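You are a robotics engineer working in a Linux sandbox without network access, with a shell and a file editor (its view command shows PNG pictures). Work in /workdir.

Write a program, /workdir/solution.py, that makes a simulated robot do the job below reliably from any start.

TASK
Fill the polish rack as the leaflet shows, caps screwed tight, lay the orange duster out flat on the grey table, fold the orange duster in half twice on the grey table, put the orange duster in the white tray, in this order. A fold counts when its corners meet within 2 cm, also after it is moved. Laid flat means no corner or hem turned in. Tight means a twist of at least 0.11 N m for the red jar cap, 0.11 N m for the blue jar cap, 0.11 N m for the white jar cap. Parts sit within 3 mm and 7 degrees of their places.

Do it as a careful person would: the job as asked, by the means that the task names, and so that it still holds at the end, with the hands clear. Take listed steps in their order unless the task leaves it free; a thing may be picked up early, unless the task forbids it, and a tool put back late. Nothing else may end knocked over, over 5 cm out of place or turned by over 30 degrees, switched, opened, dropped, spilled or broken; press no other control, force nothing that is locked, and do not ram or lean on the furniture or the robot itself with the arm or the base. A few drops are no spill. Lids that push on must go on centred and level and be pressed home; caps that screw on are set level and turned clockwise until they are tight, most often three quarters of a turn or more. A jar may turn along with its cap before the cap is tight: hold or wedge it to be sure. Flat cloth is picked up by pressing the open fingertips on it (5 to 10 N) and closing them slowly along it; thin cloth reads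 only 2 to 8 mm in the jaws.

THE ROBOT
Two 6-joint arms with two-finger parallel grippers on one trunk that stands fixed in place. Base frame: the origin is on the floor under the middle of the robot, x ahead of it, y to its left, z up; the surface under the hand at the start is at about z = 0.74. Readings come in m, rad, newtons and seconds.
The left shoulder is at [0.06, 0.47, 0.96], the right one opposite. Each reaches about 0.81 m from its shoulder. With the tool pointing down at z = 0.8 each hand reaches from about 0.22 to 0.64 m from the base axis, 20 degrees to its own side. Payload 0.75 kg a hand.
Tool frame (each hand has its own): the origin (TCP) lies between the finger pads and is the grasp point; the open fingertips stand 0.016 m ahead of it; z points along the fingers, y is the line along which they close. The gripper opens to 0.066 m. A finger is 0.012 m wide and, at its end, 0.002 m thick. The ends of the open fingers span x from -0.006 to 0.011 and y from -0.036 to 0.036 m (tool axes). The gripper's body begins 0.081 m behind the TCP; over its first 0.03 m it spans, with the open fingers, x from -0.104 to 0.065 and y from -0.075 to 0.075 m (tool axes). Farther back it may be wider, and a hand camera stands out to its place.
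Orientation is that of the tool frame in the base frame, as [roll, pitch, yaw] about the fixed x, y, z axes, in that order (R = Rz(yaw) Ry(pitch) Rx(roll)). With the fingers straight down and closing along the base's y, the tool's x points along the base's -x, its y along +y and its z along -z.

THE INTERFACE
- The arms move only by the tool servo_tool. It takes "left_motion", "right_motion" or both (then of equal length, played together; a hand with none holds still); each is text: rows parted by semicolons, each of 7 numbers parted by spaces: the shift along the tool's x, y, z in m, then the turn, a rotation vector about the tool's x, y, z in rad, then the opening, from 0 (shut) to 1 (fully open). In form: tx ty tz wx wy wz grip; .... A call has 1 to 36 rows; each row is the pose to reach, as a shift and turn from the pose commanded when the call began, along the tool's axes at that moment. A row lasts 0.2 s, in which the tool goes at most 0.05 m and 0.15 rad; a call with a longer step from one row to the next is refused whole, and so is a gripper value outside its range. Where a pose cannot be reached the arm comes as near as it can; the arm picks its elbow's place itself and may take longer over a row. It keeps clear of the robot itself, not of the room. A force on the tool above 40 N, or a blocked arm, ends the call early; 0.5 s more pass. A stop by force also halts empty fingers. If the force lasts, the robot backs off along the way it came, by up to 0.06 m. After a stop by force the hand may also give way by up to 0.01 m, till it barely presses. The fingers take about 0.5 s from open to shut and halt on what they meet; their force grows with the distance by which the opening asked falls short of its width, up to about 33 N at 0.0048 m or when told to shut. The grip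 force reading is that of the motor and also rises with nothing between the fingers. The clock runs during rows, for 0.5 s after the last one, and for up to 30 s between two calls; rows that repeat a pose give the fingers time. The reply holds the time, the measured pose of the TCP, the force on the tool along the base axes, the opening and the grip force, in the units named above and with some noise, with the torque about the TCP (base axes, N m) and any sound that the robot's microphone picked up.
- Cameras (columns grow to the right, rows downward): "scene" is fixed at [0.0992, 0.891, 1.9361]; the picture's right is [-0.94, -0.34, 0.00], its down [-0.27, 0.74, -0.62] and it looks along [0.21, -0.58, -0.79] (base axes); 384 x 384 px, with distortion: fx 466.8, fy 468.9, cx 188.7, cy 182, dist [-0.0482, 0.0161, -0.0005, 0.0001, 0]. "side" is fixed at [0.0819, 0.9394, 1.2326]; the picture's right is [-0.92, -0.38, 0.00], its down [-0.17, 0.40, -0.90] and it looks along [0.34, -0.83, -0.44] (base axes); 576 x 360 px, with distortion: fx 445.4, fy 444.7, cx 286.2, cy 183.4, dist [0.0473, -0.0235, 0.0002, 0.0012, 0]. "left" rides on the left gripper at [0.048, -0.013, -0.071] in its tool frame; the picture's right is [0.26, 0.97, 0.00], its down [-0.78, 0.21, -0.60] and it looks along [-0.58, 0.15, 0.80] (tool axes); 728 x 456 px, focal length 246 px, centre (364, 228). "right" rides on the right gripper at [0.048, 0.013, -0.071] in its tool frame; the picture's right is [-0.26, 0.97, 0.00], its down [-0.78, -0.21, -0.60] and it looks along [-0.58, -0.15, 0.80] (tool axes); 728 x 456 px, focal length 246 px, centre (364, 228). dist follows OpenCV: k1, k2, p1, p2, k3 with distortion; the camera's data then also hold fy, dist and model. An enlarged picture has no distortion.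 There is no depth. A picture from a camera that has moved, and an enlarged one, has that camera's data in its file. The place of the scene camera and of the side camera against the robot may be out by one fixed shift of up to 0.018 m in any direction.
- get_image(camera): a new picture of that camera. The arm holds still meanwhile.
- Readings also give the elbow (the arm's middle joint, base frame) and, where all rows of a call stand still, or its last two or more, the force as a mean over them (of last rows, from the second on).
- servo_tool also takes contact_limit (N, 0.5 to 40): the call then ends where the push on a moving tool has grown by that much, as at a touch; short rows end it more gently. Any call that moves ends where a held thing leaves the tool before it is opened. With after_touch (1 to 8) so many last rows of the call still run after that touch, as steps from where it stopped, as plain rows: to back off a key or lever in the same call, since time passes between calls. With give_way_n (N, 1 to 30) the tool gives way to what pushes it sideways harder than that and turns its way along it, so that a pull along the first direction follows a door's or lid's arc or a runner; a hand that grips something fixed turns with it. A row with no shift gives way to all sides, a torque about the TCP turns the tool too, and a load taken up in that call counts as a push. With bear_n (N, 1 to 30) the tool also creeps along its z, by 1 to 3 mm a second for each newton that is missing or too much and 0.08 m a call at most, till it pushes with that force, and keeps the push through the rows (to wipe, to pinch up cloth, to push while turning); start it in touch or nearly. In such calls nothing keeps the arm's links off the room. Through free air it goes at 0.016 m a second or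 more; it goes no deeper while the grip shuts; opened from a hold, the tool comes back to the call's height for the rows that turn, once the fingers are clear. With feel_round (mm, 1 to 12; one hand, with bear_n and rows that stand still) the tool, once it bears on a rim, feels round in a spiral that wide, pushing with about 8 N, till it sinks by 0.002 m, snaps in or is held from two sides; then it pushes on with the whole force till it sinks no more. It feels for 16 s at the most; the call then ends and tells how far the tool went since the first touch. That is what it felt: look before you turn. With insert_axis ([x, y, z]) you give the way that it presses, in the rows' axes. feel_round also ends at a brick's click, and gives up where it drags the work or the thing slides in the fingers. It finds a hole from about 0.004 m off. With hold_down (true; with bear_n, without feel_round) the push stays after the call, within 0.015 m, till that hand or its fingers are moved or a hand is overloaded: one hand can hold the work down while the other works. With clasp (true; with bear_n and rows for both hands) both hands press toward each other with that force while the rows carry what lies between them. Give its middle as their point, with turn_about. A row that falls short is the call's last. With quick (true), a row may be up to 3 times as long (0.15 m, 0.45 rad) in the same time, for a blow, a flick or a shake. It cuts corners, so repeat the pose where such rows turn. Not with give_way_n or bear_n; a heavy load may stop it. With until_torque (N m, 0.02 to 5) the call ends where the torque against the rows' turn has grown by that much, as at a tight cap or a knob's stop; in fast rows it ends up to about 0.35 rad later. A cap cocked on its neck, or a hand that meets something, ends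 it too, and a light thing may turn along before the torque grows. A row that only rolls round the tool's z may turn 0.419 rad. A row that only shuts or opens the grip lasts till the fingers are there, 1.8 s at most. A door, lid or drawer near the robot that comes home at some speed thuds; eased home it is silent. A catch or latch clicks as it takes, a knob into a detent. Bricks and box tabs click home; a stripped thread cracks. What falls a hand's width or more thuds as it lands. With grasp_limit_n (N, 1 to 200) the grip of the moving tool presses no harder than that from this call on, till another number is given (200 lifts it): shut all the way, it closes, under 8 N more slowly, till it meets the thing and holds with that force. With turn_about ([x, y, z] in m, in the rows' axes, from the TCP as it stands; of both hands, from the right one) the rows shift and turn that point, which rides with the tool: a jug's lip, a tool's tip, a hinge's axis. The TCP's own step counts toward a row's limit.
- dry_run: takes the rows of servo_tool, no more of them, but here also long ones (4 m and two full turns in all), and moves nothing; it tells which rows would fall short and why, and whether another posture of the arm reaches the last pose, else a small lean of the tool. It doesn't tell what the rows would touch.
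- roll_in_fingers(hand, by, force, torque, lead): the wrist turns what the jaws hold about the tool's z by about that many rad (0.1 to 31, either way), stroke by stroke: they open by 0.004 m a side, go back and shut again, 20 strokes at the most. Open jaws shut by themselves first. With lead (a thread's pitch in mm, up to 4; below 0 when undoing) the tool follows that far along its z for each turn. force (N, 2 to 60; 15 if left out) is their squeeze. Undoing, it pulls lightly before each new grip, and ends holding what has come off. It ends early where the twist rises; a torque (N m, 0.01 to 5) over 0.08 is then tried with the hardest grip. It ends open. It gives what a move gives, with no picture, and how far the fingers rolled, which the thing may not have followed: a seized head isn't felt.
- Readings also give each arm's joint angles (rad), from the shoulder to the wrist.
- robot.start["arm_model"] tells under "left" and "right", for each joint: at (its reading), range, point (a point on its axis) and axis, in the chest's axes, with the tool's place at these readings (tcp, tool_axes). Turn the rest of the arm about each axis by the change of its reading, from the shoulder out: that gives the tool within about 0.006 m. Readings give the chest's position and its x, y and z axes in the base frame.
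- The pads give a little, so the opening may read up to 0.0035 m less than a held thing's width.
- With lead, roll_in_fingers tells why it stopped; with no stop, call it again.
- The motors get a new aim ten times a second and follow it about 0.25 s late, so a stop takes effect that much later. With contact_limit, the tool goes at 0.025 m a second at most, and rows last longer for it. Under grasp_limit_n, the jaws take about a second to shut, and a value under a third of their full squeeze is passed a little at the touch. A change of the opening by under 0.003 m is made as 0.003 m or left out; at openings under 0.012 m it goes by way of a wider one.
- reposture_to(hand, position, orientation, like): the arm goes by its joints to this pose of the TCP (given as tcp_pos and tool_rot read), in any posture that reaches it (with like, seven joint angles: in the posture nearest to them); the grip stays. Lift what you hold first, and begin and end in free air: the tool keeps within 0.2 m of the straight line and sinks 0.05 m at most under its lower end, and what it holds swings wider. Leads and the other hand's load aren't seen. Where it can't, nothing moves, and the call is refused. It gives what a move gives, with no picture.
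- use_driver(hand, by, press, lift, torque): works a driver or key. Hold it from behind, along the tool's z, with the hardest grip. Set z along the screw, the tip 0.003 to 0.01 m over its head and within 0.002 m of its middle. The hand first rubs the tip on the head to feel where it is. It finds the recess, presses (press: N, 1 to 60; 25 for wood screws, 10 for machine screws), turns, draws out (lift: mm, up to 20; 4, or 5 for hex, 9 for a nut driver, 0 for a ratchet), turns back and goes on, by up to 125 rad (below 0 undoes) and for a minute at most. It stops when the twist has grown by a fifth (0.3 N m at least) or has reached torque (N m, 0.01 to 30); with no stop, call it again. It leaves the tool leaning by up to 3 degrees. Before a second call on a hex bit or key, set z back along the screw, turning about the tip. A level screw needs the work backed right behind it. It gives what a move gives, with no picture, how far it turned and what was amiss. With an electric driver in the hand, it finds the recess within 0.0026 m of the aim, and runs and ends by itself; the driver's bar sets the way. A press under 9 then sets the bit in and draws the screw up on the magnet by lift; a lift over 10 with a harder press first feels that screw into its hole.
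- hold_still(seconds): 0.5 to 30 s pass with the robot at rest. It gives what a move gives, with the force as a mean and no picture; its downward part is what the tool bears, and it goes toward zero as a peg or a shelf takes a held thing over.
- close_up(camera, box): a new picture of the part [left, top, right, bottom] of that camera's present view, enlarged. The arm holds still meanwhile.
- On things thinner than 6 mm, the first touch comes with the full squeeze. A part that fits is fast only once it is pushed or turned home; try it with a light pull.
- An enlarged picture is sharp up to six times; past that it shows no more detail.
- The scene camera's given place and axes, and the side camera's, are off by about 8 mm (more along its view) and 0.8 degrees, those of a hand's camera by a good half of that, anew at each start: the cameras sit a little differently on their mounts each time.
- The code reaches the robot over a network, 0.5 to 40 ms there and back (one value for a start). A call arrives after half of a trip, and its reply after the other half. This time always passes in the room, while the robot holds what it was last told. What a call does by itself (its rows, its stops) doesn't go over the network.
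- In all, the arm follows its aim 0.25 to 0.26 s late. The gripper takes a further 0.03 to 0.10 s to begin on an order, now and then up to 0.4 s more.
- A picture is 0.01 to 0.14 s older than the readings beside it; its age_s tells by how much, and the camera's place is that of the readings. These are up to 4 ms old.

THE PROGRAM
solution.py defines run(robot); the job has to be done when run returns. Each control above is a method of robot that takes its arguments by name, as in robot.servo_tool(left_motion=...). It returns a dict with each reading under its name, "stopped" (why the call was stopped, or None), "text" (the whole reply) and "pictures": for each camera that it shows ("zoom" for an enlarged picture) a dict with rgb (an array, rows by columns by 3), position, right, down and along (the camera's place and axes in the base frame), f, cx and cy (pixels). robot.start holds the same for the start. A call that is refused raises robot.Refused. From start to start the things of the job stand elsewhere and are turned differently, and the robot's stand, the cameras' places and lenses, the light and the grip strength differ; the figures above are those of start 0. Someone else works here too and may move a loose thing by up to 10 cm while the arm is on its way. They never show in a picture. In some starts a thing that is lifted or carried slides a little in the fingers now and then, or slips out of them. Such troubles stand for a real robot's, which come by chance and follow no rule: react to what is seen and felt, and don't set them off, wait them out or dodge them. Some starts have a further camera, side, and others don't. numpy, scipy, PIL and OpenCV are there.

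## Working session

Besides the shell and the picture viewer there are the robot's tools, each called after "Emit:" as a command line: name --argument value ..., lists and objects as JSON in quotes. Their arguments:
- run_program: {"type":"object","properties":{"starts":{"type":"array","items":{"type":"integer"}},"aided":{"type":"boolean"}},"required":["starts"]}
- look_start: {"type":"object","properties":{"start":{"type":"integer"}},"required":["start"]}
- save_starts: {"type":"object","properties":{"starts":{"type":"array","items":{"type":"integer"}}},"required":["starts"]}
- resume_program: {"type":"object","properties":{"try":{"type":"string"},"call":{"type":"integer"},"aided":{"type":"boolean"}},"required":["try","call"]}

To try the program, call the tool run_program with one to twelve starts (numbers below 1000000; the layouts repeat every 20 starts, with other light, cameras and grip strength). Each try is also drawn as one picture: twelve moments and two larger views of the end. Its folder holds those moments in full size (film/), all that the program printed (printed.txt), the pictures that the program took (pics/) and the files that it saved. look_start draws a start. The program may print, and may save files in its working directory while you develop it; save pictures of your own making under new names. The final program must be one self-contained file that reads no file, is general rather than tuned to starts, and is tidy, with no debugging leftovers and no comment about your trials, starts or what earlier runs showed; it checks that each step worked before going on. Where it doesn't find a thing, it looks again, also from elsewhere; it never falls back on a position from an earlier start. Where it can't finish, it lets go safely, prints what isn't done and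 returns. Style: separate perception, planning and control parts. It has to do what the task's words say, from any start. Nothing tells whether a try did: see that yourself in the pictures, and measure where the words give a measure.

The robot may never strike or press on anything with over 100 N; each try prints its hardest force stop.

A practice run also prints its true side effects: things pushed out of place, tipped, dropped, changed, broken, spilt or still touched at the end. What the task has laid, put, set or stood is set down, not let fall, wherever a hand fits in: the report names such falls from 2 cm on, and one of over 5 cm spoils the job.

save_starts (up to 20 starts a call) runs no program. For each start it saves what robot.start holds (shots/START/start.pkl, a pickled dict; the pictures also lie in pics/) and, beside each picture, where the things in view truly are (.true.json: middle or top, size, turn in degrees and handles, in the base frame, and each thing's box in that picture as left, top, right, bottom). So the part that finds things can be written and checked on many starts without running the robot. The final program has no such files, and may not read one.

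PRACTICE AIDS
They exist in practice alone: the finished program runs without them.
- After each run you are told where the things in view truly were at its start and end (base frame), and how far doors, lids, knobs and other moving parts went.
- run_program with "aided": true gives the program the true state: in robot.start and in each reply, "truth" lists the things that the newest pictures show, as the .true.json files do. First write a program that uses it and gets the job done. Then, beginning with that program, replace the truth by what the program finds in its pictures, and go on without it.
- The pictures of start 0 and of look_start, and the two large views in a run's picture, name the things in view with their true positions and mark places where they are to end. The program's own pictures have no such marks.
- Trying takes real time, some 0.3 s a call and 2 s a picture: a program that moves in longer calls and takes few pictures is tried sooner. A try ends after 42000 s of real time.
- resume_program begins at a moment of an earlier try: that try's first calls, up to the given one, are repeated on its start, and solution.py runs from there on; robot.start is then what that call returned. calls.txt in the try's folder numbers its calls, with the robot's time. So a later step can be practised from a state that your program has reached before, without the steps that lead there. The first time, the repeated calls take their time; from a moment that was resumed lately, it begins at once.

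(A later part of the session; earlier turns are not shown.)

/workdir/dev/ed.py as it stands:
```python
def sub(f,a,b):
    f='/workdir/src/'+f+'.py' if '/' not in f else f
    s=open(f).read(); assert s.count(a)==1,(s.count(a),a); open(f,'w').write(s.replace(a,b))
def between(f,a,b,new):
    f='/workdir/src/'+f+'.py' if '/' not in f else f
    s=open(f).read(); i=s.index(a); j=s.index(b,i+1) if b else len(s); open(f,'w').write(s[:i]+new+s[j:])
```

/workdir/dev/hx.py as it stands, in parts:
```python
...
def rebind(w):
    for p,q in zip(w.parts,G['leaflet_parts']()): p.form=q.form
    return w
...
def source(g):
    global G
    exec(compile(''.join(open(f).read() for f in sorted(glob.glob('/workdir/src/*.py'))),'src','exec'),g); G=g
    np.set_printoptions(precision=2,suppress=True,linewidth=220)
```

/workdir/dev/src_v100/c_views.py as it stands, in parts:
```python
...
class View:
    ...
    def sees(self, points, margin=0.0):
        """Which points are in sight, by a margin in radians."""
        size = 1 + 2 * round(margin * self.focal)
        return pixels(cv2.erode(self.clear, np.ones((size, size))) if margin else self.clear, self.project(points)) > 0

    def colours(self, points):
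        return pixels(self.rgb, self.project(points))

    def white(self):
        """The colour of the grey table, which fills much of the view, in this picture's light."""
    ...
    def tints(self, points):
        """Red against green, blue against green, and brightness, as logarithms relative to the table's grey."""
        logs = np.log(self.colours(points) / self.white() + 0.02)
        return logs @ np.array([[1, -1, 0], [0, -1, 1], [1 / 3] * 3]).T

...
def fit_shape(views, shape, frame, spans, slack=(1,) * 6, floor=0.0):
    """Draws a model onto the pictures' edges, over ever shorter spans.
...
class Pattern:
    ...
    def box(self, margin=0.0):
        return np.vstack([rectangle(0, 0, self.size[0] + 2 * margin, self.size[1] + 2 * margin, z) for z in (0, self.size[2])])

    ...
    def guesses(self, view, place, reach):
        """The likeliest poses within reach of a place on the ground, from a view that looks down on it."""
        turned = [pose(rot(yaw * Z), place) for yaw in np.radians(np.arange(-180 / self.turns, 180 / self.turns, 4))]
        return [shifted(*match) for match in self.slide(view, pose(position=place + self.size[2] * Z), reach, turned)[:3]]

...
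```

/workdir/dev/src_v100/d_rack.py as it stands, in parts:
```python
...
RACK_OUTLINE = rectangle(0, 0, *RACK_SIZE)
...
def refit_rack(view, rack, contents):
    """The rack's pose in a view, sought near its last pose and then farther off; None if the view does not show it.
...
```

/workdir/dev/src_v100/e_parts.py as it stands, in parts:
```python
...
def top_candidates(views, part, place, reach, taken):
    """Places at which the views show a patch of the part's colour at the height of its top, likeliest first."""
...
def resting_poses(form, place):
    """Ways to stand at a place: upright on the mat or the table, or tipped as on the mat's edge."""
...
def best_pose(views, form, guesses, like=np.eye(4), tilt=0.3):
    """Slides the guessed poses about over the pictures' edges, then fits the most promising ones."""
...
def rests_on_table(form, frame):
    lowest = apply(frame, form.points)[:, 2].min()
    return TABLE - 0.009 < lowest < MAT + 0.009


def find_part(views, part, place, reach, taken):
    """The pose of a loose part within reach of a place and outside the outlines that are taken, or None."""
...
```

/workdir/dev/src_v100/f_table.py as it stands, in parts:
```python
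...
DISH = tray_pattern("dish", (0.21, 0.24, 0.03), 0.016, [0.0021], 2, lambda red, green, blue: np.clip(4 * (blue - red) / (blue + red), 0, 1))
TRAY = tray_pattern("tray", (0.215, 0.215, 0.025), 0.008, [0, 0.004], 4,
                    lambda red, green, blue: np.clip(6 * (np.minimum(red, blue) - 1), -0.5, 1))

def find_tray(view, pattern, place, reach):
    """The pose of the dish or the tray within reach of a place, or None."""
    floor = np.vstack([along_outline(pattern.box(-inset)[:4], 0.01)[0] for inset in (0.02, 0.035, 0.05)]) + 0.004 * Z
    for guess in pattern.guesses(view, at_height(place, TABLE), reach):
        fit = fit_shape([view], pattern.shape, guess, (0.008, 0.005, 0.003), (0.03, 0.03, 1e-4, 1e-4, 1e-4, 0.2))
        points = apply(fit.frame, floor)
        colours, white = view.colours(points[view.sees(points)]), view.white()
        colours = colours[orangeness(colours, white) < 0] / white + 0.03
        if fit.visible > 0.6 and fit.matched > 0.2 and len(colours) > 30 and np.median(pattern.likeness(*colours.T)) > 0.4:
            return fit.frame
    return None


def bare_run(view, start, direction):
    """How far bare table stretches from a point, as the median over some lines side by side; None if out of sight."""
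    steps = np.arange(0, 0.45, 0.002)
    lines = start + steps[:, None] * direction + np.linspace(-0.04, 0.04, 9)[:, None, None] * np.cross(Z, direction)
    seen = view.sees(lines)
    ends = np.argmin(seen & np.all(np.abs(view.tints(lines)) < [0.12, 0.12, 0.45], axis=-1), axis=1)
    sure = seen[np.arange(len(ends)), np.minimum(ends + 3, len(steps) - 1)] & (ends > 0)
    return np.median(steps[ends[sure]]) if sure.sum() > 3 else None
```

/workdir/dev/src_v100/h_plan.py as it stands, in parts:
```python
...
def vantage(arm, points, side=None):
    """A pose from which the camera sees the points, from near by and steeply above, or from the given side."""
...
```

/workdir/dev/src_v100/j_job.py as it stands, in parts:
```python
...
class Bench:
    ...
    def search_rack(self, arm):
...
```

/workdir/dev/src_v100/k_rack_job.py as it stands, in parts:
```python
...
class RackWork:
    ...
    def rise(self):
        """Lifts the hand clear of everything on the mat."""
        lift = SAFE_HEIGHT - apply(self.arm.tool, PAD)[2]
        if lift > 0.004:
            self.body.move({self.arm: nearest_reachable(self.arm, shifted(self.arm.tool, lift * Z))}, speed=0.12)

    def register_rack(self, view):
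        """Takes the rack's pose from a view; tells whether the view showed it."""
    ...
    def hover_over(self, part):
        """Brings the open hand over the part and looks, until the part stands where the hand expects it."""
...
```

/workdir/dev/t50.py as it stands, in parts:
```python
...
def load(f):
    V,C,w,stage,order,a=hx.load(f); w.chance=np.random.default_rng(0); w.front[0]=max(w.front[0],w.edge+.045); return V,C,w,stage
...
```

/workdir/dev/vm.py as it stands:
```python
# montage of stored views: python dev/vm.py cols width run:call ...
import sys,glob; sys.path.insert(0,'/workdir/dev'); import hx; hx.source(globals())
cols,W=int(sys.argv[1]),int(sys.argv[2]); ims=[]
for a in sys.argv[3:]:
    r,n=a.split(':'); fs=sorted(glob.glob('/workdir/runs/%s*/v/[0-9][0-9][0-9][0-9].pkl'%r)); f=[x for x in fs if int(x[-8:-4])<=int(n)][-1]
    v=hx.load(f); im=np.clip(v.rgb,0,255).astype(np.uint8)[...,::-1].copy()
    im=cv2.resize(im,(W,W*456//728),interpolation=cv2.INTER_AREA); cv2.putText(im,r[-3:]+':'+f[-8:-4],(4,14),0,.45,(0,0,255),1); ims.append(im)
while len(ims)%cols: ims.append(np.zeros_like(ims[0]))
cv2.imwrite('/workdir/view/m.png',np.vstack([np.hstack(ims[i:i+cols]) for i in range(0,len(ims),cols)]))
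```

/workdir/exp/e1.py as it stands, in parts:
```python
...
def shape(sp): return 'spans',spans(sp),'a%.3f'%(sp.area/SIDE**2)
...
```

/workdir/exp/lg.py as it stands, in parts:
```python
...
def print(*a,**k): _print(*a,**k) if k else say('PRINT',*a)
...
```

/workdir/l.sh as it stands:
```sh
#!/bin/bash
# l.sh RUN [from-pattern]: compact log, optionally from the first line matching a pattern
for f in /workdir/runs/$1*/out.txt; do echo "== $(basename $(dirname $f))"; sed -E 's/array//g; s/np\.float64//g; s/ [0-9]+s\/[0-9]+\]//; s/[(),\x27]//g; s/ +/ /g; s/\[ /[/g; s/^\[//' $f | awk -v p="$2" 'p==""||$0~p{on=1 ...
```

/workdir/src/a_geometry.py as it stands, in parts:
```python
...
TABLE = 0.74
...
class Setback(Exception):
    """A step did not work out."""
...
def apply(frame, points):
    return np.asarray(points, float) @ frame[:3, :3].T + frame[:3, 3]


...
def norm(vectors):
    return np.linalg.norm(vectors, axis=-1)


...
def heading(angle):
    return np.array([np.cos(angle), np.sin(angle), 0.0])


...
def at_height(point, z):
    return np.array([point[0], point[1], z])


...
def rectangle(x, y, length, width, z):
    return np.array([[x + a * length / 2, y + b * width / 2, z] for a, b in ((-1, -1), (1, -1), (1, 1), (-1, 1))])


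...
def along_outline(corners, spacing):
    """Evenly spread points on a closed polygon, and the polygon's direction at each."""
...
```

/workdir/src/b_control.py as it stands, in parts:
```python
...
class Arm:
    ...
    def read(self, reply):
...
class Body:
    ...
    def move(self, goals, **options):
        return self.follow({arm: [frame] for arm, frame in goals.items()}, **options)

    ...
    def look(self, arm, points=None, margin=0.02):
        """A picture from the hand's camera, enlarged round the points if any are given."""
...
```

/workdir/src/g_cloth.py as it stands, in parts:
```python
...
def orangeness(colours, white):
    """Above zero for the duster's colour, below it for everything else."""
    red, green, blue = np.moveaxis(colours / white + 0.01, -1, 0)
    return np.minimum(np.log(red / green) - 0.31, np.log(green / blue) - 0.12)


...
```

```bash
cd /workdir && ./l.sh 111_start558 | cut -c1-160 | head -30;  ./l.sh 111_start559 | awk '$1>=427' | cut -c1-100 | grep survey | head -24 | paste -sd'|'; cat src/k_rack_job.py
```

```text
== 111_start558
95 PRINT Trying again as the coarse jar was not found.
127 PRINT Trying again as the coarse jar was not found.
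159 PRINT Trying again as the coarse jar was not found.
191 PRINT Trying again as the coarse jar was not found.
223 PRINT Trying again as the coarse jar was not found.
255 PRINT Trying again as the coarse jar was not found.
265 PRINT Stopping as the coarse jar would not go into its place.
266 PRINT Not done: the coarse jar is not in the rack; the fine jar is not in the rack; the finish jar is not in the rack; the red cap is not in the rack; the b
440 survey spread a0.29|454 survey spread a0.48|468 survey spread a0.50|483 survey spread a0.38|497 survey spread a0.39|512 survey spread a0.49|526 survey spread a0.60|546 survey spread a1.00 [270 272 256 262 374 375]|563 survey spread a1.00 [271 273 257 267 375 380]|580 survey spread a1.00 [269 278 257 268 376 382]|597 survey spread a1.00 [272 274 258 268 378 381]|614 survey spread a1.00 [268 273 260 268 373 384]|631 survey spread a1.00 [269 281 255 267 377 382]|649 survey spread a0.99 [268 276 254 264 369 382]|662 survey spread a0.39|677 survey spread a0.62|695 survey spread a0.99 [260 268 268 260 368 378]|712 survey spread a1.00 [270 272 263 266 382 375]|731 survey spread a1.01 [270 269 266 266 383 374]|751 survey spread a1.01 [267 273 265 268 385 374]|767 survey spread a0.96 [271 273 231 266 380 356]|784 survey spread a0.99 [271 275 254 266 383 371]|801 survey spread a1.00 [271 275 258 268 383 376]|818 survey spread a0.99 [269 275 247 270 384 366]
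SAFE_HEIGHT = MAT + 0.085
FULL_FORCE = 200
# With this grip the pads slip on a cap once it is well past tight.
CAP_FORCE = 17
TIGHT_TWIST = 0.11
POCKET_DEPTH = RACK_TOP - RACK_FLOOR
STROKE_START, STROKE_END = 2.6, -2.1


class RackWork:
    """Fills the rack with the left hand."""

    def __init__(self, bench):
        self.bench, self.body, self.arm = bench, bench.body, bench.body.left
        self.parts = leaflet_parts()
        self.seated = []
        self.ground = bench.rack @ pose(position=[-0.11, 0.03, 0.02])
        self.grip = self.taken_from = None

    def seat(self, part, depth=CAP_SET):
        rise = JAR.size[2] - depth if part.form is CAP else 0
        return self.bench.rack @ pose(position=[POCKET_X, POCKETS[part.pocket], RACK_FLOOR + rise])

    def obstacles(self, but):
        boxes = [(self.bench.rack, RACK_SIZE)]
        for part in self.parts:
            if part is not but and part.frame is not None:
                boxes += solid_boxes(part.form, self.seat(part, CAP_TIGHT) if part in self.seated else part.frame)
        return boxes

    def rise(self):
        """Lifts the hand clear of everything on the mat."""
        lift = SAFE_HEIGHT - apply(self.arm.tool, PAD)[2]
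        if lift > 0.004:
            self.body.move({self.arm: nearest_reachable(self.arm, shifted(self.arm.tool, lift * Z))}, speed=0.12)

    def register_rack(self, view):
        """Takes the rack's pose from a view; tells whether the view showed it."""
        contents = [apply(inv(self.bench.rack) @ self.seat(part, CAP_TIGHT), part.form.points) for part in self.seated]
        rack = refit_rack(view, self.bench.rack, contents)
        if rack is not None:
            self.bench.rack = rack
            for points in contents:
                view.hide(apply(rack, points))
        return rack is not None

    def survey(self, wanted):
        """Finds the rack and the loose parts, looking farther and from other sides until the wanted part shows."""
        self.rise()
        for widen, sides in ((0, (0.0, 2.2, -2.2)), (0.08, (3.1, 1.5, -1.5)), (0.16, (0.7, -0.7, 2.6))):
            ground = apply(self.ground, along_outline(rectangle(0, 0, 0.28 + widen, 0.36 + widen, 0), 0.06)[0])
            views = []
            for side in sides:
                self.body.move({self.arm: vantage(self.arm, ground, heading(side))}, grip=1, rest=2)
                views.append(self.body.look(self.arm, ground, 0.03))
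            if not any([self.register_rack(view) for view in views[::-1]]):
                self.bench.search_rack(self.arm)
            taken = [apply(self.bench.rack, RACK_OUTLINE)]
            for part in self.parts:
                if part not in self.seated:
                    part.frame = find_part(views, part, ground.mean(axis=0), 0.28, taken)
                    taken += [] if part.frame is None else [apply(part.frame, part.form.points)]
            if wanted.frame is not None:
                return
        raise Setback(f"the {wanted.name} was not found")

    def hover_over(self, part):
        """Brings the open hand over the part and looks, until the part stands where the hand expects it."""
        for _ in range(5):
            grip = choose_grip(self.arm, part, self.seat(part), self.obstacles(part))
            taking = part.frame @ grip.tool
            hover = shifted(taking, -taking[:3, 2] * (SAFE_HEIGHT - apply(taking, PAD)[2]))
            self.rise()
            self.body.move({self.arm: nearest_reachable(self.arm, hover)}, grip=1, rest=2)
            view = self.body.look(self.arm, apply(part.frame, part.form.points), 0.02)
            fit = best_pose([view], part.form, [part.frame], part.frame, tilt=0.01)
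            if fit.matched < 0.6 or fit.visible < 0.4:
                self.survey(part)
                continue
            moved, part.frame = norm(fit.frame[:3, 3] - part.frame[:3, 3]), fit.frame
            if moved < 0.01:
                return grip
        raise Setback(f"the {part.name} could not be made out")

    def take(self, part, grip):
        """Grips the part and lifts it a little."""
        taking = part.frame @ grip.tool
        gap = max(part.form.size[2] - part.form.shoulder - 0.008, 0) + part.form.bite + 0.005
        target, way = apply(taking, PAD), taking[:3, 2]
        self.body.move({self.arm: shifted(taking, -(gap + 0.006) * way)}, speed=0.1, grip=grip.opening / FULL_OPENING)
        self.body.creep(self.arm, PAD, target, way, [gap])
        self.body.line_up(self.arm, PAD, target, way, within=0.0012)
        if self.body.creep(self.arm, PAD, target, way, [0.55 * gap, 0.004, 0, 0]) > 0.004:
            raise Setback(f"the fingers met something on their way to the {part.name}")
        self.body.line_up(self.arm, PAD, target, way, within=0.0012)
        self.body.set_grip([self.arm], 0, grasp_limit_n=CAP_FORCE if part.form is CAP else FULL_FORCE)
        self.grip = Grip(inv(squared_in_jaws(inv(self.arm.tool) @ part.frame, grip)), grip.width, grip.opening)
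        self.check_hold(part)
        self.taken_from = self.arm.tool
        self.body.move({self.arm: shifted(self.arm.tool, 0.014 * Z)}, speed=0.06, rest=1)
        self.see_in_hand(part)

    def check_hold(self, part):
        if not -0.005 < self.arm.opening - self.grip.width < 0.004:
            raise Setback(f"the {part.name} is not between the fingers")

    def see_in_hand(self, part):
        """Measures how the part sits in the fingers."""
        self.check_hold(part)
        expected = self.arm.tool @ inv(self.grip.tool)
        view = self.body.look(self.arm, apply(expected, part.form.points), 0.008)
        fit = fit_in_hand(view, part.form, expected)
        if fit.matched < 0.6:
            raise Setback(f"the {part.name} sits askew in the fingers")
        self.grip.tool = inv(fit.frame) @ view.tool

    def cross_to(self, part, goal):
        """Carries the part over to a pose of the tool, as low as is safe."""
        outline = [along_outline(rectangle(0, 0, *part.form.size[:2], z), 0.008)[0] for z in (0, 0.015)]
        way = lowest_crossing(self.arm, goal, apply(inv(self.grip.tool), np.vstack(outline)), self.obstacles(part))
        if self.body.move({self.arm: way[0]}, speed=0.1) or self.body.follow({self.arm: way[1:]}, speed=0.1):
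            raise Setback(f"the way with the {part.name} was cut short")

    def carry(self, part, depth):
        """Holds the part over its seat and looks at both, until neither has shifted; returns the seat's pose."""
        for _ in range(4):
            cost, seat = choose_turn(self.arm, part.form, self.seat(part), self.grip, self.arm.joints[5], self.obstacles(part))
            if cost == np.inf:
                raise Setback(f"the {part.name} cannot be set into its place as it is held")
            turn, goal = inv(self.seat(part)) @ seat, shifted(seat @ self.grip.tool, (depth + 0.014) * Z)
            self.cross_to(part, goal)
            self.body.move({self.arm: shifted(goal, -0.004 * Z)}, speed=0.08, rest=2)
            self.see_in_hand(part)
            view = self.body.look(self.arm)
            view.hide(apply(view.tool @ inv(self.grip.tool), part.form.points))
            if not self.register_rack(view):
                raise Setback("the rack is not where it was")
            seat = self.seat(part) @ turn
            miss = inv(seat) @ self.arm.tool @ inv(self.grip.tool)
            if norm(miss[:2, 3]) < 0.008 and np.all(np.abs(rotvec(miss[:3, :3])) < [0.05, 0.05, 1 if part.form is CAP else 0.03]):
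                return seat
        raise Setback(f"the {part.name} cannot be brought over its place")

    def lower(self, part, seat, depth):
        """Lowers the held part in, feeling for the way where it catches; tells whether it is then seen to sit."""
        foot, target = inv(self.grip.tool)[:3, 3], seat[:3, 3]
        twist = rotvec(seat[:3, :3] @ self.grip.tool[:3, :3] @ self.arm.tool[:3, :3].T)[2]
        if part.form is not CAP and abs(twist) > 0.008:
            self.body.roll(self.arm, -twist)
        self.body.creep(self.arm, foot, target, -Z, [depth + 0.006, depth + 0.003, depth + 0.003])
        self.body.line_up(self.arm, foot, target - 0.0005 * X, -Z)
        if self.body.stir_down(self.arm, foot, target + max(depth - 0.007, 0) * Z - 0.0005 * X) > 0.003:
            self.body.feel_in(self.arm)
        if self.body.creep(self.arm, foot, target, -Z, [0.003, -0.001]) > 0.55 * depth:
            return False
        return fit_in_seat(self.body.look(self.arm, apply(seat, part.form.points), 0.012), part, seat) is not None

    def set_in(self, part):
        depth = CAP_SET if part.form is CAP else POCKET_DEPTH
        for _ in range(4):
            seat = self.carry(part, depth)
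            if self.lower(part, seat, depth):
                self.taken_from = None
                return
            self.body.move({self.arm: shifted(seat @ self.grip.tool, (depth + 0.014) * Z)}, speed=0.05, rest=1)
            self.see_in_hand(part)
        raise Setback(f"the {part.name} does not go into its place")

    def grip_cap_anew(self, cap, turned):
        """Opens the fingers, rolls the wrist back and grips the cap squarely."""
        self.body.set_grip([self.arm], CAP.size[0] + 0.011)
        target = apply(self.seat(cap), (CAP.size[2] - CAP.bite + 0.001 - min(turned * THREAD_LEAD, CAP_TIGHT - CAP_SET)) * Z)
        tool = pose(downward(self.arm.bearing_to(target) + STROKE_START), target + FINGERTIP * Z)
        for _ in range(4):
            if norm(self.arm.tool[:3, 3] - tool[:3, 3]) > 0.003 or angle_between(self.arm.tool[:3, 2], -Z) > 0.035:
                self.body.move({self.arm: shifted(tool, 0.005 * Z)}, turn_rate=0.72)
                self.body.creep(self.arm, FINGERTIP * Z, target, -Z, [0, 0])
            while self.arm.joints[5] < STROKE_START - 0.3:
                self.body.roll(self.arm, max(self.arm.joints[5] - STROKE_START, -1.7))
            self.body.line_up(self.arm, FINGERTIP * Z, target, -Z)
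            if norm(apply(self.arm.tool, FINGERTIP * Z) - target) < 0.003:
                break
        self.body.set_grip([self.arm], 0, grasp_limit_n=CAP_FORCE + max(0.0, turned - 12))
        if abs(self.arm.opening - CAP.size[0]) > 0.004:
            raise Setback(f"the {cap.name} is not on its jar")

    def tighten(self, friction):
        """Turns on in small steps; tells whether the cap resists, twice over, with well more than the twist asked for."""
        twists = [self.arm.twist - friction]
        while len(twists) < 7 and abs(self.arm.opening - CAP.size[0]) < 0.003:
            self.body.roll(self.arm, 0.1)
            twists.append(self.arm.twist - friction)
            if np.mean(sorted(twists)[-2:]) > TIGHT_TWIST + 0.08:
                return True
        return np.median(twists) > TIGHT_TWIST + 0.02

    def screw_tight(self, cap, held_true):
        """Turns the cap stroke by stroke until it is tight."""
        turned, idle_twists = 0.0, [0.05]
        while turned < 20:
            if not held_true or self.arm.joints[5] < STROKE_END + 0.3:
                self.grip_cap_anew(cap, turned)
            start, friction = self.arm.joints[5], max(0.04, np.median(idle_twists))
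            stopped = self.body.roll(self.arm, min(start - STROKE_END, 1.7), THREAD_LEAD, 0.14 if turned < 7 else 0.08, until_torque=0.12)
            if abs(self.arm.opening - CAP.size[0]) > 0.004:
                raise Setback(f"the fingers slipped off the {cap.name}")
            held_true = not stopped and self.arm.twist < friction + 0.09
            if held_true:
                idle_twists.append(self.arm.twist)
            elif self.tighten(friction):
                return
            turned += start - self.arm.joints[5]
        raise Setback(f"the {cap.name} does not get tight")

    def let_go(self, part):
        """Opens the fingers and lifts the hand away; a part that is not in its place is first put back."""
        if self.taken_from is not None and self.arm.opening > 0.012:
            self.cross_to(part, shifted(self.taken_from, 0.018 * Z))
            points = apply(inv(self.grip.tool), part.form.points)
            lowest = points[np.argmin(points @ self.taken_from[2, :3])]
            ground = at_height(apply(self.taken_from, lowest), apply(part.frame, part.form.points)[:, 2].min())
            self.body.creep(self.arm, lowest, ground, -Z, [0.006, 0.001])
        self.taken_from = None
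        self.body.set_grip([self.arm], self.arm.opening + 0.008)
        if apply(self.arm.tool, PAD)[2] < SAFE_HEIGHT - 0.02:
            back = shifted(self.arm.tool, -0.028 * self.arm.tool[:3, 2])
            self.body.move({self.arm: nearest_reachable(self.arm, back)}, speed=0.08)
        self.rise()

    def height_over_seat(self, part):
        """Looks at the part's place; returns how high over its seat the part stands there, or None if it does not."""
        self.body.set_grip([self.arm], FULL_OPENING)
        for side in (None, 3.1, 0.0):
            if side is not None:
                self.body.move({self.arm: vantage(self.arm, apply(self.bench.rack, RACK_OUTLINE), heading(side))}, rest=2)
            if self.register_rack(self.body.look(self.arm)):
                seat = self.seat(part, CAP_TIGHT)
                frame = fit_in_seat(self.body.look(self.arm, apply(seat, part.form.points), 0.015), part, seat)
                if frame is not None:
                    part.frame = frame
                    return (inv(seat) @ frame)[2, 3]
        part.frame = None
        return None

    def put_in(self, part):
        on_jar = False
        for _ in range(6):
            tight = part.form is not CAP
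            try:
                if not on_jar:
                    if part.frame is None:
                        self.survey(part)
                    self.take(part, self.hover_over(part))
                    self.set_in(part)
                if part.form is CAP:
                    held = inv(self.grip.tool)
                    self.screw_tight(part, not on_jar and angle_between(held[:3, 2], -Z) < 0.06 and norm(held[:2, 3]) < 0.002)
                    tight = True
            except Setback as setback:
                print(f"Trying again, as {setback}.")
            self.let_go(part)
            height = self.height_over_seat(part)
            if tight and height is not None and height < 0.002:
                self.seated.append(part)
                return
            on_jar = part.form is CAP and height is not None
        raise Setback(f"the {part.name} would not go into its place")

    def fill(self):
        self.body.move({self.arm: nearest_reachable(self.arm, pose(downward(), apply(self.bench.rack, [-0.02, 0, 0.12])))})
        self.body.warm_up(self.arm)
        for part in self.parts:
            self.put_in(part)
```

```bash
cd /workdir && cat > dev/t54.py <<'E'
import sys,glob,re,os,pickle; sys.path.insert(0,'/workdir/dev'); import hx; hx.source(globals())
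R=[]
for s,v,T,kind in pickle.load(open('/workdir/dev/tray.pkl','rb')):
    view=hx.load('/workdir/runs/111_start%s/v/%04d.pkl'%(s,v)); pattern=TRAY
    for sh in ([0,0,0],[.1,.33,0],[.25,0,0],[0,-.3,0],[-.2,.25,0]):
      for guess in pattern.guesses(view, at_height(T[:3,3], TABLE)+sh, .22)[:1]:
        fit = fit_shape([view], pattern.shape, guess, (0.008, 0.005, 0.003), (0.03, 0.03, 1e-4, 1e-4, 1e-4, 0.2))
        if fit.visible<=.6: continue
        p,d=along_outline(apply(fit.frame,np.mean(pattern.shape.lines,axis=0)),.004)
        band=p[:,None]+np.arange(-.008,.0081,.001)[:,None]*np.cross(Z,d)[:,None]
        seen=view.sees(band).all(axis=1); t=view.tints(band[seen])[...,2]
        rng=np.ptp(t,axis=1)
        R.append((norm((fit.frame-T)[:2,3])<.03,fit.visible,fit.matched,np.mean(rng>.1),np.mean(rng>.15),np.mean(rng>.2),np.percentile(rng,15),int(s),v))
R=np.array(R,float); np.save('/workdir/dev/t54.npy',R)
for k in (1,0): print(k,(R[:,0]==k).sum()); print(np.percentile(R[R[:,0]==k,1:7],[0,2,10,50,90,98,100],axis=0))
E
python dev/t54.py; python dev/vm.py 3 530 111_start558:66 111_start558:69 111_start558:72 111_start558:75 111_start558:85 111_start558:95; cat src/e_parts.py
```

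```text
1 115
[[0.77 0.14 0.45 0.43 0.31 0.01]
 [0.81 0.2  0.46 0.45 0.43 0.01]
 [0.87 0.27 0.59 0.58 0.55 0.02]
 [0.96 0.44 1.   0.99 0.9  0.22]
 [1.   0.65 1.   1.   0.99 0.28]
 [1.   0.75 1.   1.   1.   0.31]
 [1.   0.77 1.   1.   1.   0.36]]
0 226
[[0.61 0.03 0.21 0.21 0.21 0.  ]
 [0.63 0.08 0.27 0.26 0.25 0.01]
 [0.71 0.13 0.41 0.39 0.36 0.01]
 [0.9  0.21 0.64 0.6  0.54 0.01]
 [1.   0.32 0.76 0.68 0.64 0.05]
 [1.   0.44 0.84 0.81 0.77 0.1 ]
 [1.   0.46 1.   0.98 0.98 0.43]]
# ======================================================================================
# Perception: jars, caps and blocks
# ======================================================================================

@dataclass
class Form:
    """A part's model, which stands on the origin, and how it may be held."""
    shape: Shape
    size: tuple
    turns: int
    shoulder: float
    bite: float

    @property
    def points(self):
        return np.vstack(self.shape.solids)


JAR = Form(Shape([rounded_box(0.034, 0.034, 0.0417, 0.0034), np.vstack([ring(0.0115, 0.0417), ring(0.0105, 0.053)])],
                 [ring(0.0105, 0.053)]), (0.034, 0.034, 0.053), turns=4, shoulder=0.0417, bite=0.019)
CAP = Form(Shape([np.vstack([ring(0.0154, 0), ring(0.0154, 0.0102), ring(0.0151, 0.0133), ring(0.0128, 0.015)])],
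                 [ring(0.0151, 0.0133)], 0.0015), (0.031, 0.031, 0.015), turns=24, shoulder=0.015, bite=0.011)
BLOCK = Form(Shape([rounded_box(0.046, 0.0174, 0.056, 0.002)], [rectangle(0, 0, 0.0457, 0.0163, 0.0555)]),
             (0.046, 0.018, 0.056), turns=2, shoulder=0.056, bite=0.02)
# How far a cap reaches down over the jar's neck when it is set on, and when it is tight.
CAP_SET, CAP_TIGHT = 0.006, 0.0105
THREAD_LEAD = 0.0033 / (2 * np.pi)


@dataclass(eq=False)
class Part:
    """One of the things that go into the rack; its tint is given as a middle and a spread."""
    name: str
    form: Form
    pocket: str
    tint: tuple
    spread: tuple
    frame: np.ndarray = None


def leaflet_parts():
    """The parts in the order in which the leaflet puts them in."""
    return [Part("coarse jar", JAR, "coarse", (0.33, -0.09, -0.1), (0.09, 0.06, 0.35)),
            Part("fine jar", JAR, "fine", (-0.12, 0.13, 0.05), (0.06, 0.06, 0.3)),
            Part("finish jar", JAR, "finish", (0.03, -0.1, 0.12), (0.04, 0.045, 0.3)),
            Part("red cap", CAP, "coarse", (0.95, -0.09, -0.6), (0.2, 0.1, 0.45)),
            Part("blue cap", CAP, "fine", (-0.31, 0.56, -0.55), (0.12, 0.12, 0.4)),
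            Part("white cap", CAP, "finish", (0.02, -0.035, 0.22), (0.04, 0.04, 0.2)),
            Part("rough block", BLOCK, "rough", (-0.57, -0.53, -0.5), (0.12, 0.12, 0.45)),
            Part("smooth block", BLOCK, "smooth", (0.18, -1.08, -0.25), (0.12, 0.2, 0.45))]


def top_candidates(views, part, place, reach, taken):
    """Places at which the views show a patch of the part's colour at the height of its top, likeliest first."""
    chart = Chart(place - reach - 0.03, place + reach + 0.03, MAT + part.form.size[2] - 0.002, 0.002)
    votes, voters = 0.0, 0.6
    for view in views:
        seen = view.sees(chart.points)
        votes += seen * np.exp(-0.5 * norm((view.tints(chart.points) - part.tint) / part.spread) ** 2)
        voters += seen
    share = ((votes / voters) ** 1.5).astype(np.float32)
    score = cv2.GaussianBlur(share, (0, 0), 3) - 0.7 * cv2.GaussianBlur(share, (0, 0), 9)
    for outline in taken:
        cv2.fillConvexPoly(score, cv2.convexHull(chart.cells(outline).astype(np.int32)), 0)
    peaks = (score == cv2.dilate(score, np.ones((13, 13)))) & (score > max(0.015, 0.3 * score.max()))
    return chart.points[peaks][np.argsort(-score[peaks])[:3]]


def resting_poses(form, place):
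    """Ways to stand at a place: upright on the mat or the table, or tipped as on the mat's edge."""
    yaws = [0] if form is CAP else np.arange(0, 2 * np.pi / form.turns - 0.01, np.radians(11.25))
    tilts = [(MAT, np.zeros(3)), (TABLE, np.zeros(3))]
    tilts += [(TABLE, slope * heading(angle)) for slope in ((0.22, 0.38) if form is CAP else (0.24,))
              for angle in np.radians(np.arange(0, 360, 45))]
    poses = []
    for yaw, (ground, tilt) in itertools.product(yaws, tilts):
        turn = rot(tilt) @ rot(yaw * Z)
        lowest = (form.shape.solids[0] @ turn[2]).min()
        poses.append(pose(turn, at_height(place - turn[:, 2] * form.size[2], ground - lowest)))
    return poses


def best_pose(views, form, guesses, like=np.eye(4), tilt=0.3):
    """Slides the guessed poses about over the pictures' edges, then fits the most promising ones."""
    shifts = Chart((-0.014, -0.014), (0.015, 0.015), 0, 0.002).points.reshape(-1, 1, 3)
    support = np.zeros((len(guesses), len(shifts)))
    for view in views:
        blur = max(1.0, 0.001 * view.focal / norm(guesses[0][:3, 3] - view.eye))
        field = line_field(view.rgb / view.white(), blur) * view.clear[..., None]
        for k, guess in enumerate(guesses):
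            points, directions = form.shape.edges(apply(inv(guess), view.eye))
            ends = view.project(apply(guess, [points, points + 1e-3 * directions]))
            found = pixels(field, view.project(apply(guess, points) + shifts))
            support[k] += (found * line_vectors(ends[1] - ends[0])).sum(axis=2).mean(axis=1)
    starts = [shifted(guesses[k], shifts[np.argmax(support[k]), 0]) for k in np.argsort(-support.max(axis=1))[:5]]
    best = max((fit_shape(views, form.shape, start, (0.004, 0.003, 0.002, 0.0015), (0.02, 0.02, 0.02, tilt, tilt, 0.3))
                for start in starts), key=lambda fit: fit.merit)
    best.frame = turned_like(form, best.frame, like)
    return best


def turned_like(form, frame, like):
    """Of all the poses in which the part looks the same, the one that is nearest to `like`."""
    spin = bearing(frame[:3, :3].T @ like[:3, 0])
    return frame @ pose(rot((spin if form is CAP else spin - wrap(spin, 2 * np.pi / form.turns)) * Z))


def fit_in_hand(view, form, expected):
    """The pose of a held part, which may have slid or swivelled between the jaws."""
    jaw_axis = np.abs(view.tool[:3, 1] @ expected[:3, :3])
    slack = (0.01,) * 3 + ((0.1,) * 3 if form is CAP else tuple(0.004 + 0.2 * jaw_axis ** 2))
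    pads, fits = view.tool @ pose(position=0.01 * Z), []
    for swivel, slide in itertools.product((0, -0.17, 0.17, -0.38, 0.38, -0.65, 0.65), (0, 0.005, -0.005)):
        start = pads @ nudge([0, 0, slide, 0, swivel, 0]) @ inv(pads) @ expected
        fits.append(fit_shape([view], form.shape, start, (0.004, 0.0025, 0.0015, 0.001), slack))
        if fits[-1].matched > 0.8:
            break
    best = max(fits, key=lambda fit: fit.matched - 8 * norm(fit.frame[:3, 3] - expected[:3, 3]))
    best.frame = turned_like(form, best.frame, expected)
    return best


def fit_in_seat(view, part, seat):
    """The pose of a part that stands in or just over its seat, or None if the view shows no such part."""
    starts = [shifted(seat, rise * Z) for rise in (0, 0.005, 0.01)]
    floor = seat[2, 3] - 1 if part.form is CAP else seat[2, 3] + RACK_TOP - RACK_FLOOR + 0.002
    best = max((fit_shape([view], part.form.shape, start, (0.003, 0.002, 0.0012), (0.003, 0.003, 0.02, 0.05, 0.05, 0.1), floor)
                for start in starts), key=lambda fit: fit.merit)
    if best.matched < 0.62 or best.visible < 0.3 or norm((inv(seat) @ best.frame)[:2, 3]) > 0.004:
        return None
    return best.frame


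def rests_on_table(form, frame):
    lowest = apply(frame, form.points)[:, 2].min()
    return TABLE - 0.009 < lowest < MAT + 0.009


def find_part(views, part, place, reach, taken):
    """The pose of a loose part within reach of a place and outside the outlines that are taken, or None."""
    fits = [best_pose(views, part.form, resting_poses(part.form, top))
            for top in top_candidates(views, part, place, reach, taken)]
    fits = [fit for fit in fits if fit.visible > 0.4 and fit.matched > 0.45 and rests_on_table(part.form, fit.frame)]
    if not fits:
        return None
    frame = max(fits, key=lambda fit: fit.merit).frame
    if angle_between(frame[:3, 2], Z) < 0.11:
        upright = turning(frame[:3, 2], Z) @ frame[:3, :3]
        return pose(upright, apply(frame, part.form.size[2] * Z) - part.form.size[2] * Z)
    return frame


def solid_boxes(form, frame):
    """Boxes that stand on the part's frame and together enclose it."""
    return [(frame, (*np.ptp(solid[:, :2], axis=0), solid[:, 2].max())) for solid in form.shape.solids]
```

View /workdir/view/m.png

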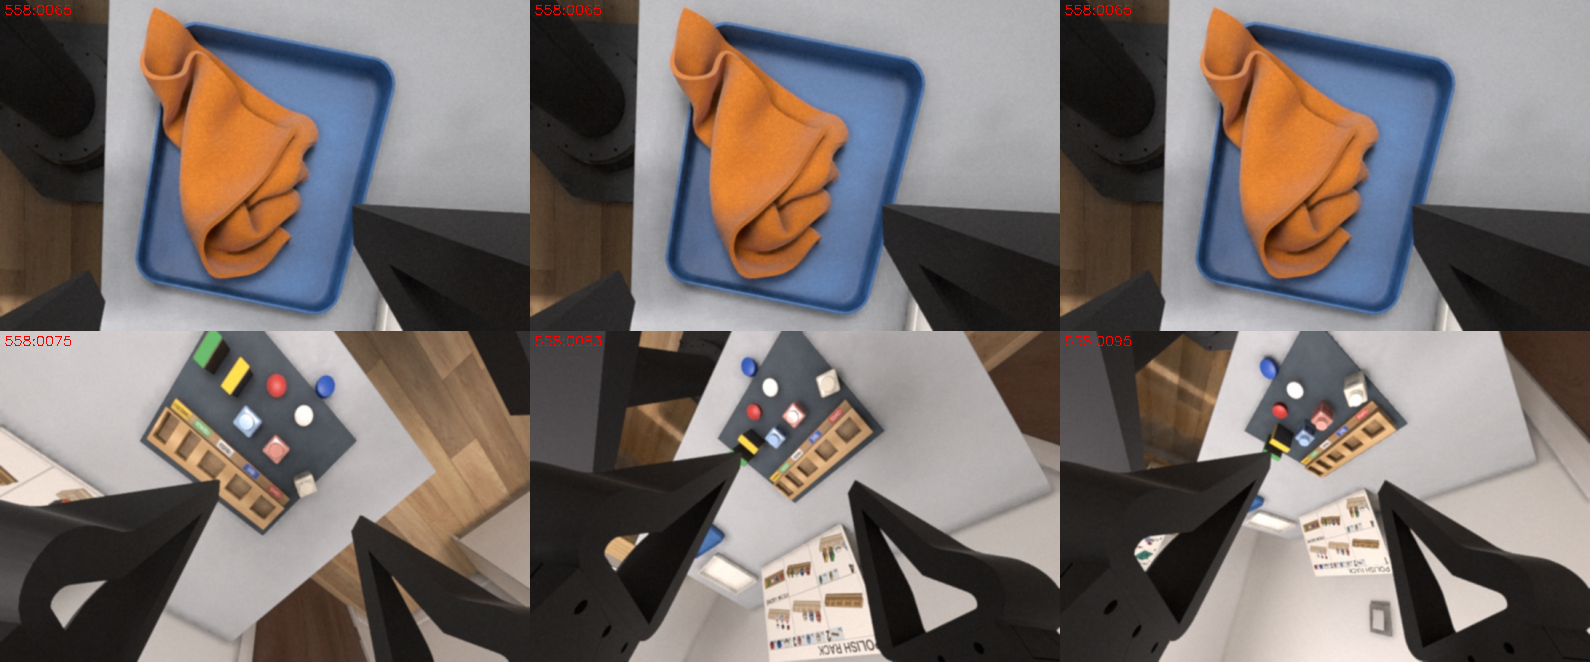

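```bash
cd /workdir && ls runs/111_start558/v | head -50 | tail -22 | paste -sd' '; cat > dev/t55.py <<'E'
import sys,glob,re,os,pickle; sys.path.insert(0,'/workdir/dev'); import hx; hx.source(globals())
d='/workdir/runs/111_start558'
w,n,truth,_=hx.load(d+'/ck_part*.pkl'); hx.rebind(w)
print(n,[(k,np.round(t['centre'],3).tolist()) for k,t in truth.items() if 'coarse' in k or 'rack' in k], w.bench.rack[:3,3])
fs=[f for f in sorted(glob.glob(d+'/v/[0-9][0-9][0-9][0-9].pkl')) if int(f[-8:-4])>n][:9]
for k in (0,3,6):
    views=[hx.load(f) for f in fs[k:k+3]]; part=w.parts[0]
    ground = apply(w.ground, along_outline(rectangle(0, 0, 0.28, 0.36, 0), 0.06)[0])
    for v in views:
        r=refit_rack(v,w.bench.rack,[]); print(v.n,None if r is None else np.round(r[:3,3],3),v.white())
    tops=top_candidates(views, part, ground.mean(axis=0), .28, [apply(w.bench.rack, RACK_OUTLINE)]); print(tops)
    for top in tops:
        fit=best_pose(views, part.form, resting_poses(part.form, top)); print(fit.frame[:3,3].round(3),fit.visible,fit.matched,rests_on_table(part.form,fit.frame),[v.tints(top[None]).round(2).tolist() for v in views])
E
python dev/t55.py
```

```text
0061.pkl 0063.pkl 0065.pkl 0075.pkl 0077.pkl 0079.pkl 0081.pkl 0083.pkl 0086.pkl 0089.pkl 0092.pkl 0095.pkl 0098.pkl 0099.pkl 0101.pkl 0102.pkl 0104.pkl 0105.pkl 0107.pkl 0109.pkl 0111.pkl 0113.pkl
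73 [('coarse compound jar', [0.485, 0.348, 0.773]), ('beech polish rack', [0.58, 0.305, 0.759])] [0.58 0.33 0.75]
75 [0.57 0.33 0.75] [194.62 188.62 187.88]
77 None [177.12 172.5  172.5 ]
79 [0.57 0.33 0.75] [190.88 185.12 183.88]
[[0.48 0.36 0.8 ]]
[0.48 0.37 0.74] 1.0 0.4057971014492754 True [[[0.36, -0.08, -0.17]], [[0.3, -0.08, 0.02]], [[0.39, -0.09, -0.3]]]
81 [0.57 0.32 0.75] [197.25 191.25 190.12]
83 [0.57 0.33 0.74] [184.12 177.75 175.  ]
86 [0.57 0.33 0.75] [183.75 175.88 173.75]
[[0.48 0.37 0.8 ]]
[0.47 0.37 0.74] 1.0 0.42475728155339804 True [[[0.31, -0.08, 0.02]], [[0.17, -0.03, 0.19]], [[0.34, -0.08, -0.06]]]
89 [0.57 0.33 0.74] [182.12 175.5  172.5 ]
92 [0.57 0.33 0.74] [176.12 170.88 170.5 ]
95 [0.57 0.33 0.75] [203.   195.   192.44]
[[0.48 0.38 0.8 ]]
[0.47 0.38 0.75] 1.0 0.44362745098039214 True [[[0.05, 0.01, 0.18]], [[0.34, -0.08, 0.03]], [[0.35, -0.08, -0.23]]]
```

```bash
cd /workdir && cat > /tmp/e.py <<'E'
exec(open('dev/ed.py').read())
between('src/f_table.py','def find_tray(','def bare_run(','''def rim_share(view, pattern, frame):
    """The share of the rim, as far as it is in sight, at which the picture shows a line."""
    points, directions = along_outline(apply(frame, np.mean(pattern.shape.lines, axis=0)), 0.004)
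    bands = points[:, None] + np.linspace(-0.008, 0.008, 17)[:, None] * np.cross(Z, directions)[:, None]
    seen = view.sees(bands).all(axis=1)
    return np.sum(seen & (np.ptp(view.tints(bands)[..., 2], axis=1) > 0.12)) / max(seen.sum(), 1)


def find_tray(view, pattern, place, reach):
    """The pose of the dish or the tray within reach of a place, or None."""
    floor = np.vstack([along_outline(pattern.box(-inset)[:4], 0.01)[0] for inset in (0.02, 0.035, 0.05, 0.07)]) + 0.004 * Z
    fits = [fit_shape([view], pattern.shape, guess, (0.008, 0.005, 0.003), (0.03, 0.03, 1e-4, 1e-4, 1e-4, 0.2))
            for guess in pattern.guesses(view, at_height(place, TABLE), reach)]
    for fit in sorted(fits, key=lambda fit: -fit.matched):
        points = apply(fit.frame, floor)
        tints = view.tints(points)[view.sees(points) & (orangeness(view.colours(points), view.white()) < -0.1)]
        if fit.visible > 0.6 and fit.matched > 0.2 and len(tints) > 30:
            usual = np.median(tints, axis=0)
            plain = np.mean(np.all(np.abs(tints - usual) < [0.1, 0.1, 0.3], axis=1)) > 0.8
            blue = usual[1] - usual[0] > 0.2
            if blue if pattern is DISH else plain and not blue and rim_share(view, pattern, fit.frame) > 0.8:
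                return fit.frame
    return None


''')
between('src/k_rack_job.py','    def survey(self, wanted):','    def hover_over(','''    def views_of(self, points, sides):
        views = []
        for side in sides:
            self.body.move({self.arm: vantage(self.arm, points, heading(side))}, grip=1, rest=2)
            views.append(self.body.look(self.arm, points, 0.03))
        return views

    def survey(self, wanted):
        """Finds the rack and the loose parts, looking closer, farther and from other sides until the wanted part shows."""
        self.rise()
        for widen, sides in ((0, (0.0, 2.2, -2.2)), (0.08, (3.1, 1.5, -1.5)), (0.16, (0.7, -0.7, 2.6))):
            ground = apply(self.ground, along_outline(rectangle(0, 0, 0.28 + widen, 0.36 + widen, 0), 0.06)[0])
            views = self.views_of(ground, sides)
            if not any([self.register_rack(view) for view in views[::-1]]):
                self.bench.search_rack(self.arm)
            taken = [apply(self.bench.rack, RACK_OUTLINE)]
            for part in self.parts:
                if part not in self.seated:
                    part.frame = find_part(views, part, ground.mean(axis=0), 0.28, taken)
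                    taken += [] if part.frame is None else [apply(part.frame, part.form.points)]
            for top in top_candidates(views, wanted, ground.mean(axis=0), 0.28, taken)[:2]:
                if wanted.frame is None:
                    wanted.frame = find_part(self.views_of(top + rectangle(0, 0, 0.1, 0.1, 0), sides), wanted, top, 0.04, taken)
            if wanted.frame is not None:
                return
        raise Setback(f"the {wanted.name} was not found")

''')
sub('src/e_parts.py','fit.matched > 0.45 and rests','fit.matched > 0.4 and rests')
E
python /tmp/e.py; cat > dev/t54.py <<'E'
import sys,glob,re,os,pickle; sys.path.insert(0,'/workdir/dev'); import hx; hx.source(globals())
R=[]
for s,v,T,kind in pickle.load(open('/workdir/dev/tray.pkl','rb')):
    view=hx.load('/workdir/runs/111_start%s/v/%04d.pkl'%(s,v)); r=[]
    for sh in ([0,0,0],[.1,.33,0],[.25,0,0],[0,-.3,0],[-.2,.25,0]):
        f=find_tray(view,TRAY,T[:3,3]+sh,.22); r.append(-1 if f is None else round(1000*norm((f-T)[:2,3])))
    f=find_tray(view,DISH,T[:3,3]-[.24,0,0],.22)
    if r[0]<0 or max(r)>20: print(s,v,kind,r)
    R.append(f is not None)
print(np.mean(R))
E
python dev/t54.py; sed -n 1,200p src/h_plan.py | sed -n '/def vantage/,/^def parking/p'
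```

```text
540 887 full [-1, -1, -1, -1, -1]
545 1013 full [-1, -1, -1, -1, -1]
548 633 full [-1, -1, -1, -1, -1]
554 604 full [6, -1, -1, -1, 28]
556 524 full [1, 318, -1, -1, -1]
556 790 full [2, 298, -1, -1, -1]
557 1748 full [5, -1, -1, -1, 30]
547 436 e547 [-1, -1, -1, -1, -1]
0.2375
def vantage(arm, points, side=None):
    """A pose from which the camera sees the points, from near by and steeply above, or from the given side."""
    centre, in_sight, options = np.mean(points, axis=0), sight_test(arm), []
    home = arm.bearing_to(centre)
    for lean, swing, roll, distance in itertools.product(np.arange(-0.3, 0.8, 0.12), (-0.8, 0, 0.8),
                                                         np.linspace(-1.6, 1.6, 9), (0.17, 0.22, 0.28, 0.35, 0.42)):
        frame = looking_at(arm, centre, downward(home + roll, lean, home + swing), distance)
        if frame[2, 3] > TABLE + 0.11 and frame[0, 3] > 0.2 and arm.reaches(frame):
            rays = unit(apply(frame, arm.mount[:3, 3]) - points)
            steepness = rays[:, 2] if side is None else np.maximum(rays @ unit(Z + 0.6 * side), 0)
            options.append((np.mean(in_sight(frame, points) * steepness ** 1.5) - 0.4 * distance - 0.02 * abs(roll), frame))
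    if not options:
        raise Setback(f"the {arm.side} hand cannot get a view of {np.round(centre, 2)}")
    return max(options, key=lambda option: option[0])[1]


def calibration_poses(arm, pattern, frame, count):
    """Poses that see the pattern and differ as much as possible in every joint."""
    centre, in_sight, options = frame[:3, 3], sight_test(arm), []
    marks = apply(frame, pattern.shape.edges(Z)[0][::12])
    steepest = 0.45 if norm(centre - arm.shoulder) < 0.7 else 0.8
    low, high = ([0.22, -0.55], [centre[0], 0.15]) if pattern is RACK else ([centre[0] - 0.08, -0.1], [centre[0] + 0.15, 0.15])
    draws = np.random.default_rng(0).uniform([*low, 0.14, -1.7, 0, -np.pi], [*high, 0.42, 1.7, steepest, np.pi], (12000, 6))
    for x, y, height, roll, lean, toward in draws:
        place = np.array([x, centre[1] + y, TABLE + height])
        tool = pose(downward(arm.bearing_to(place) + roll, lean, toward), place)
        if angle_between(place - centre, Z) < 1.0 and in_sight(tool, marks).mean() > 0.85 and arm.reaches(tool, 0.1):
            joints = arm.solve(tool)
            if abs(joints[3]) < 0.9 and 0.4 < joints[4] < 1.9:
                options.append((tool, joints * [2, 1.5, 1, 1.5, 1, 1], norm(place - centre) + 0.08))
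    if len(options) < count:
        raise Setback(f"the {arm.side} hand cannot get the {pattern.name} into view")
    nearest = min(distance for _, _, distance in options)
    postures = np.array([posture for _, posture, _ in options])
    merit = np.array([(nearest / distance) ** 0.7 for _, _, distance in options])
    chosen = [int(np.argmin(norm(postures - postures.mean(axis=0))))]
    while len(chosen) < count:
        chosen.append(int(np.argmax(merit * norm(postures[:, None] - postures[chosen]).min(axis=1))))
    tour = chosen[:1]
    while len(tour) < count:
        tour.append(min(set(chosen) - set(tour), key=lambda k: norm(postures[k] - postures[tour[-1]])))
    return [options[k][0] for k in tour]
```

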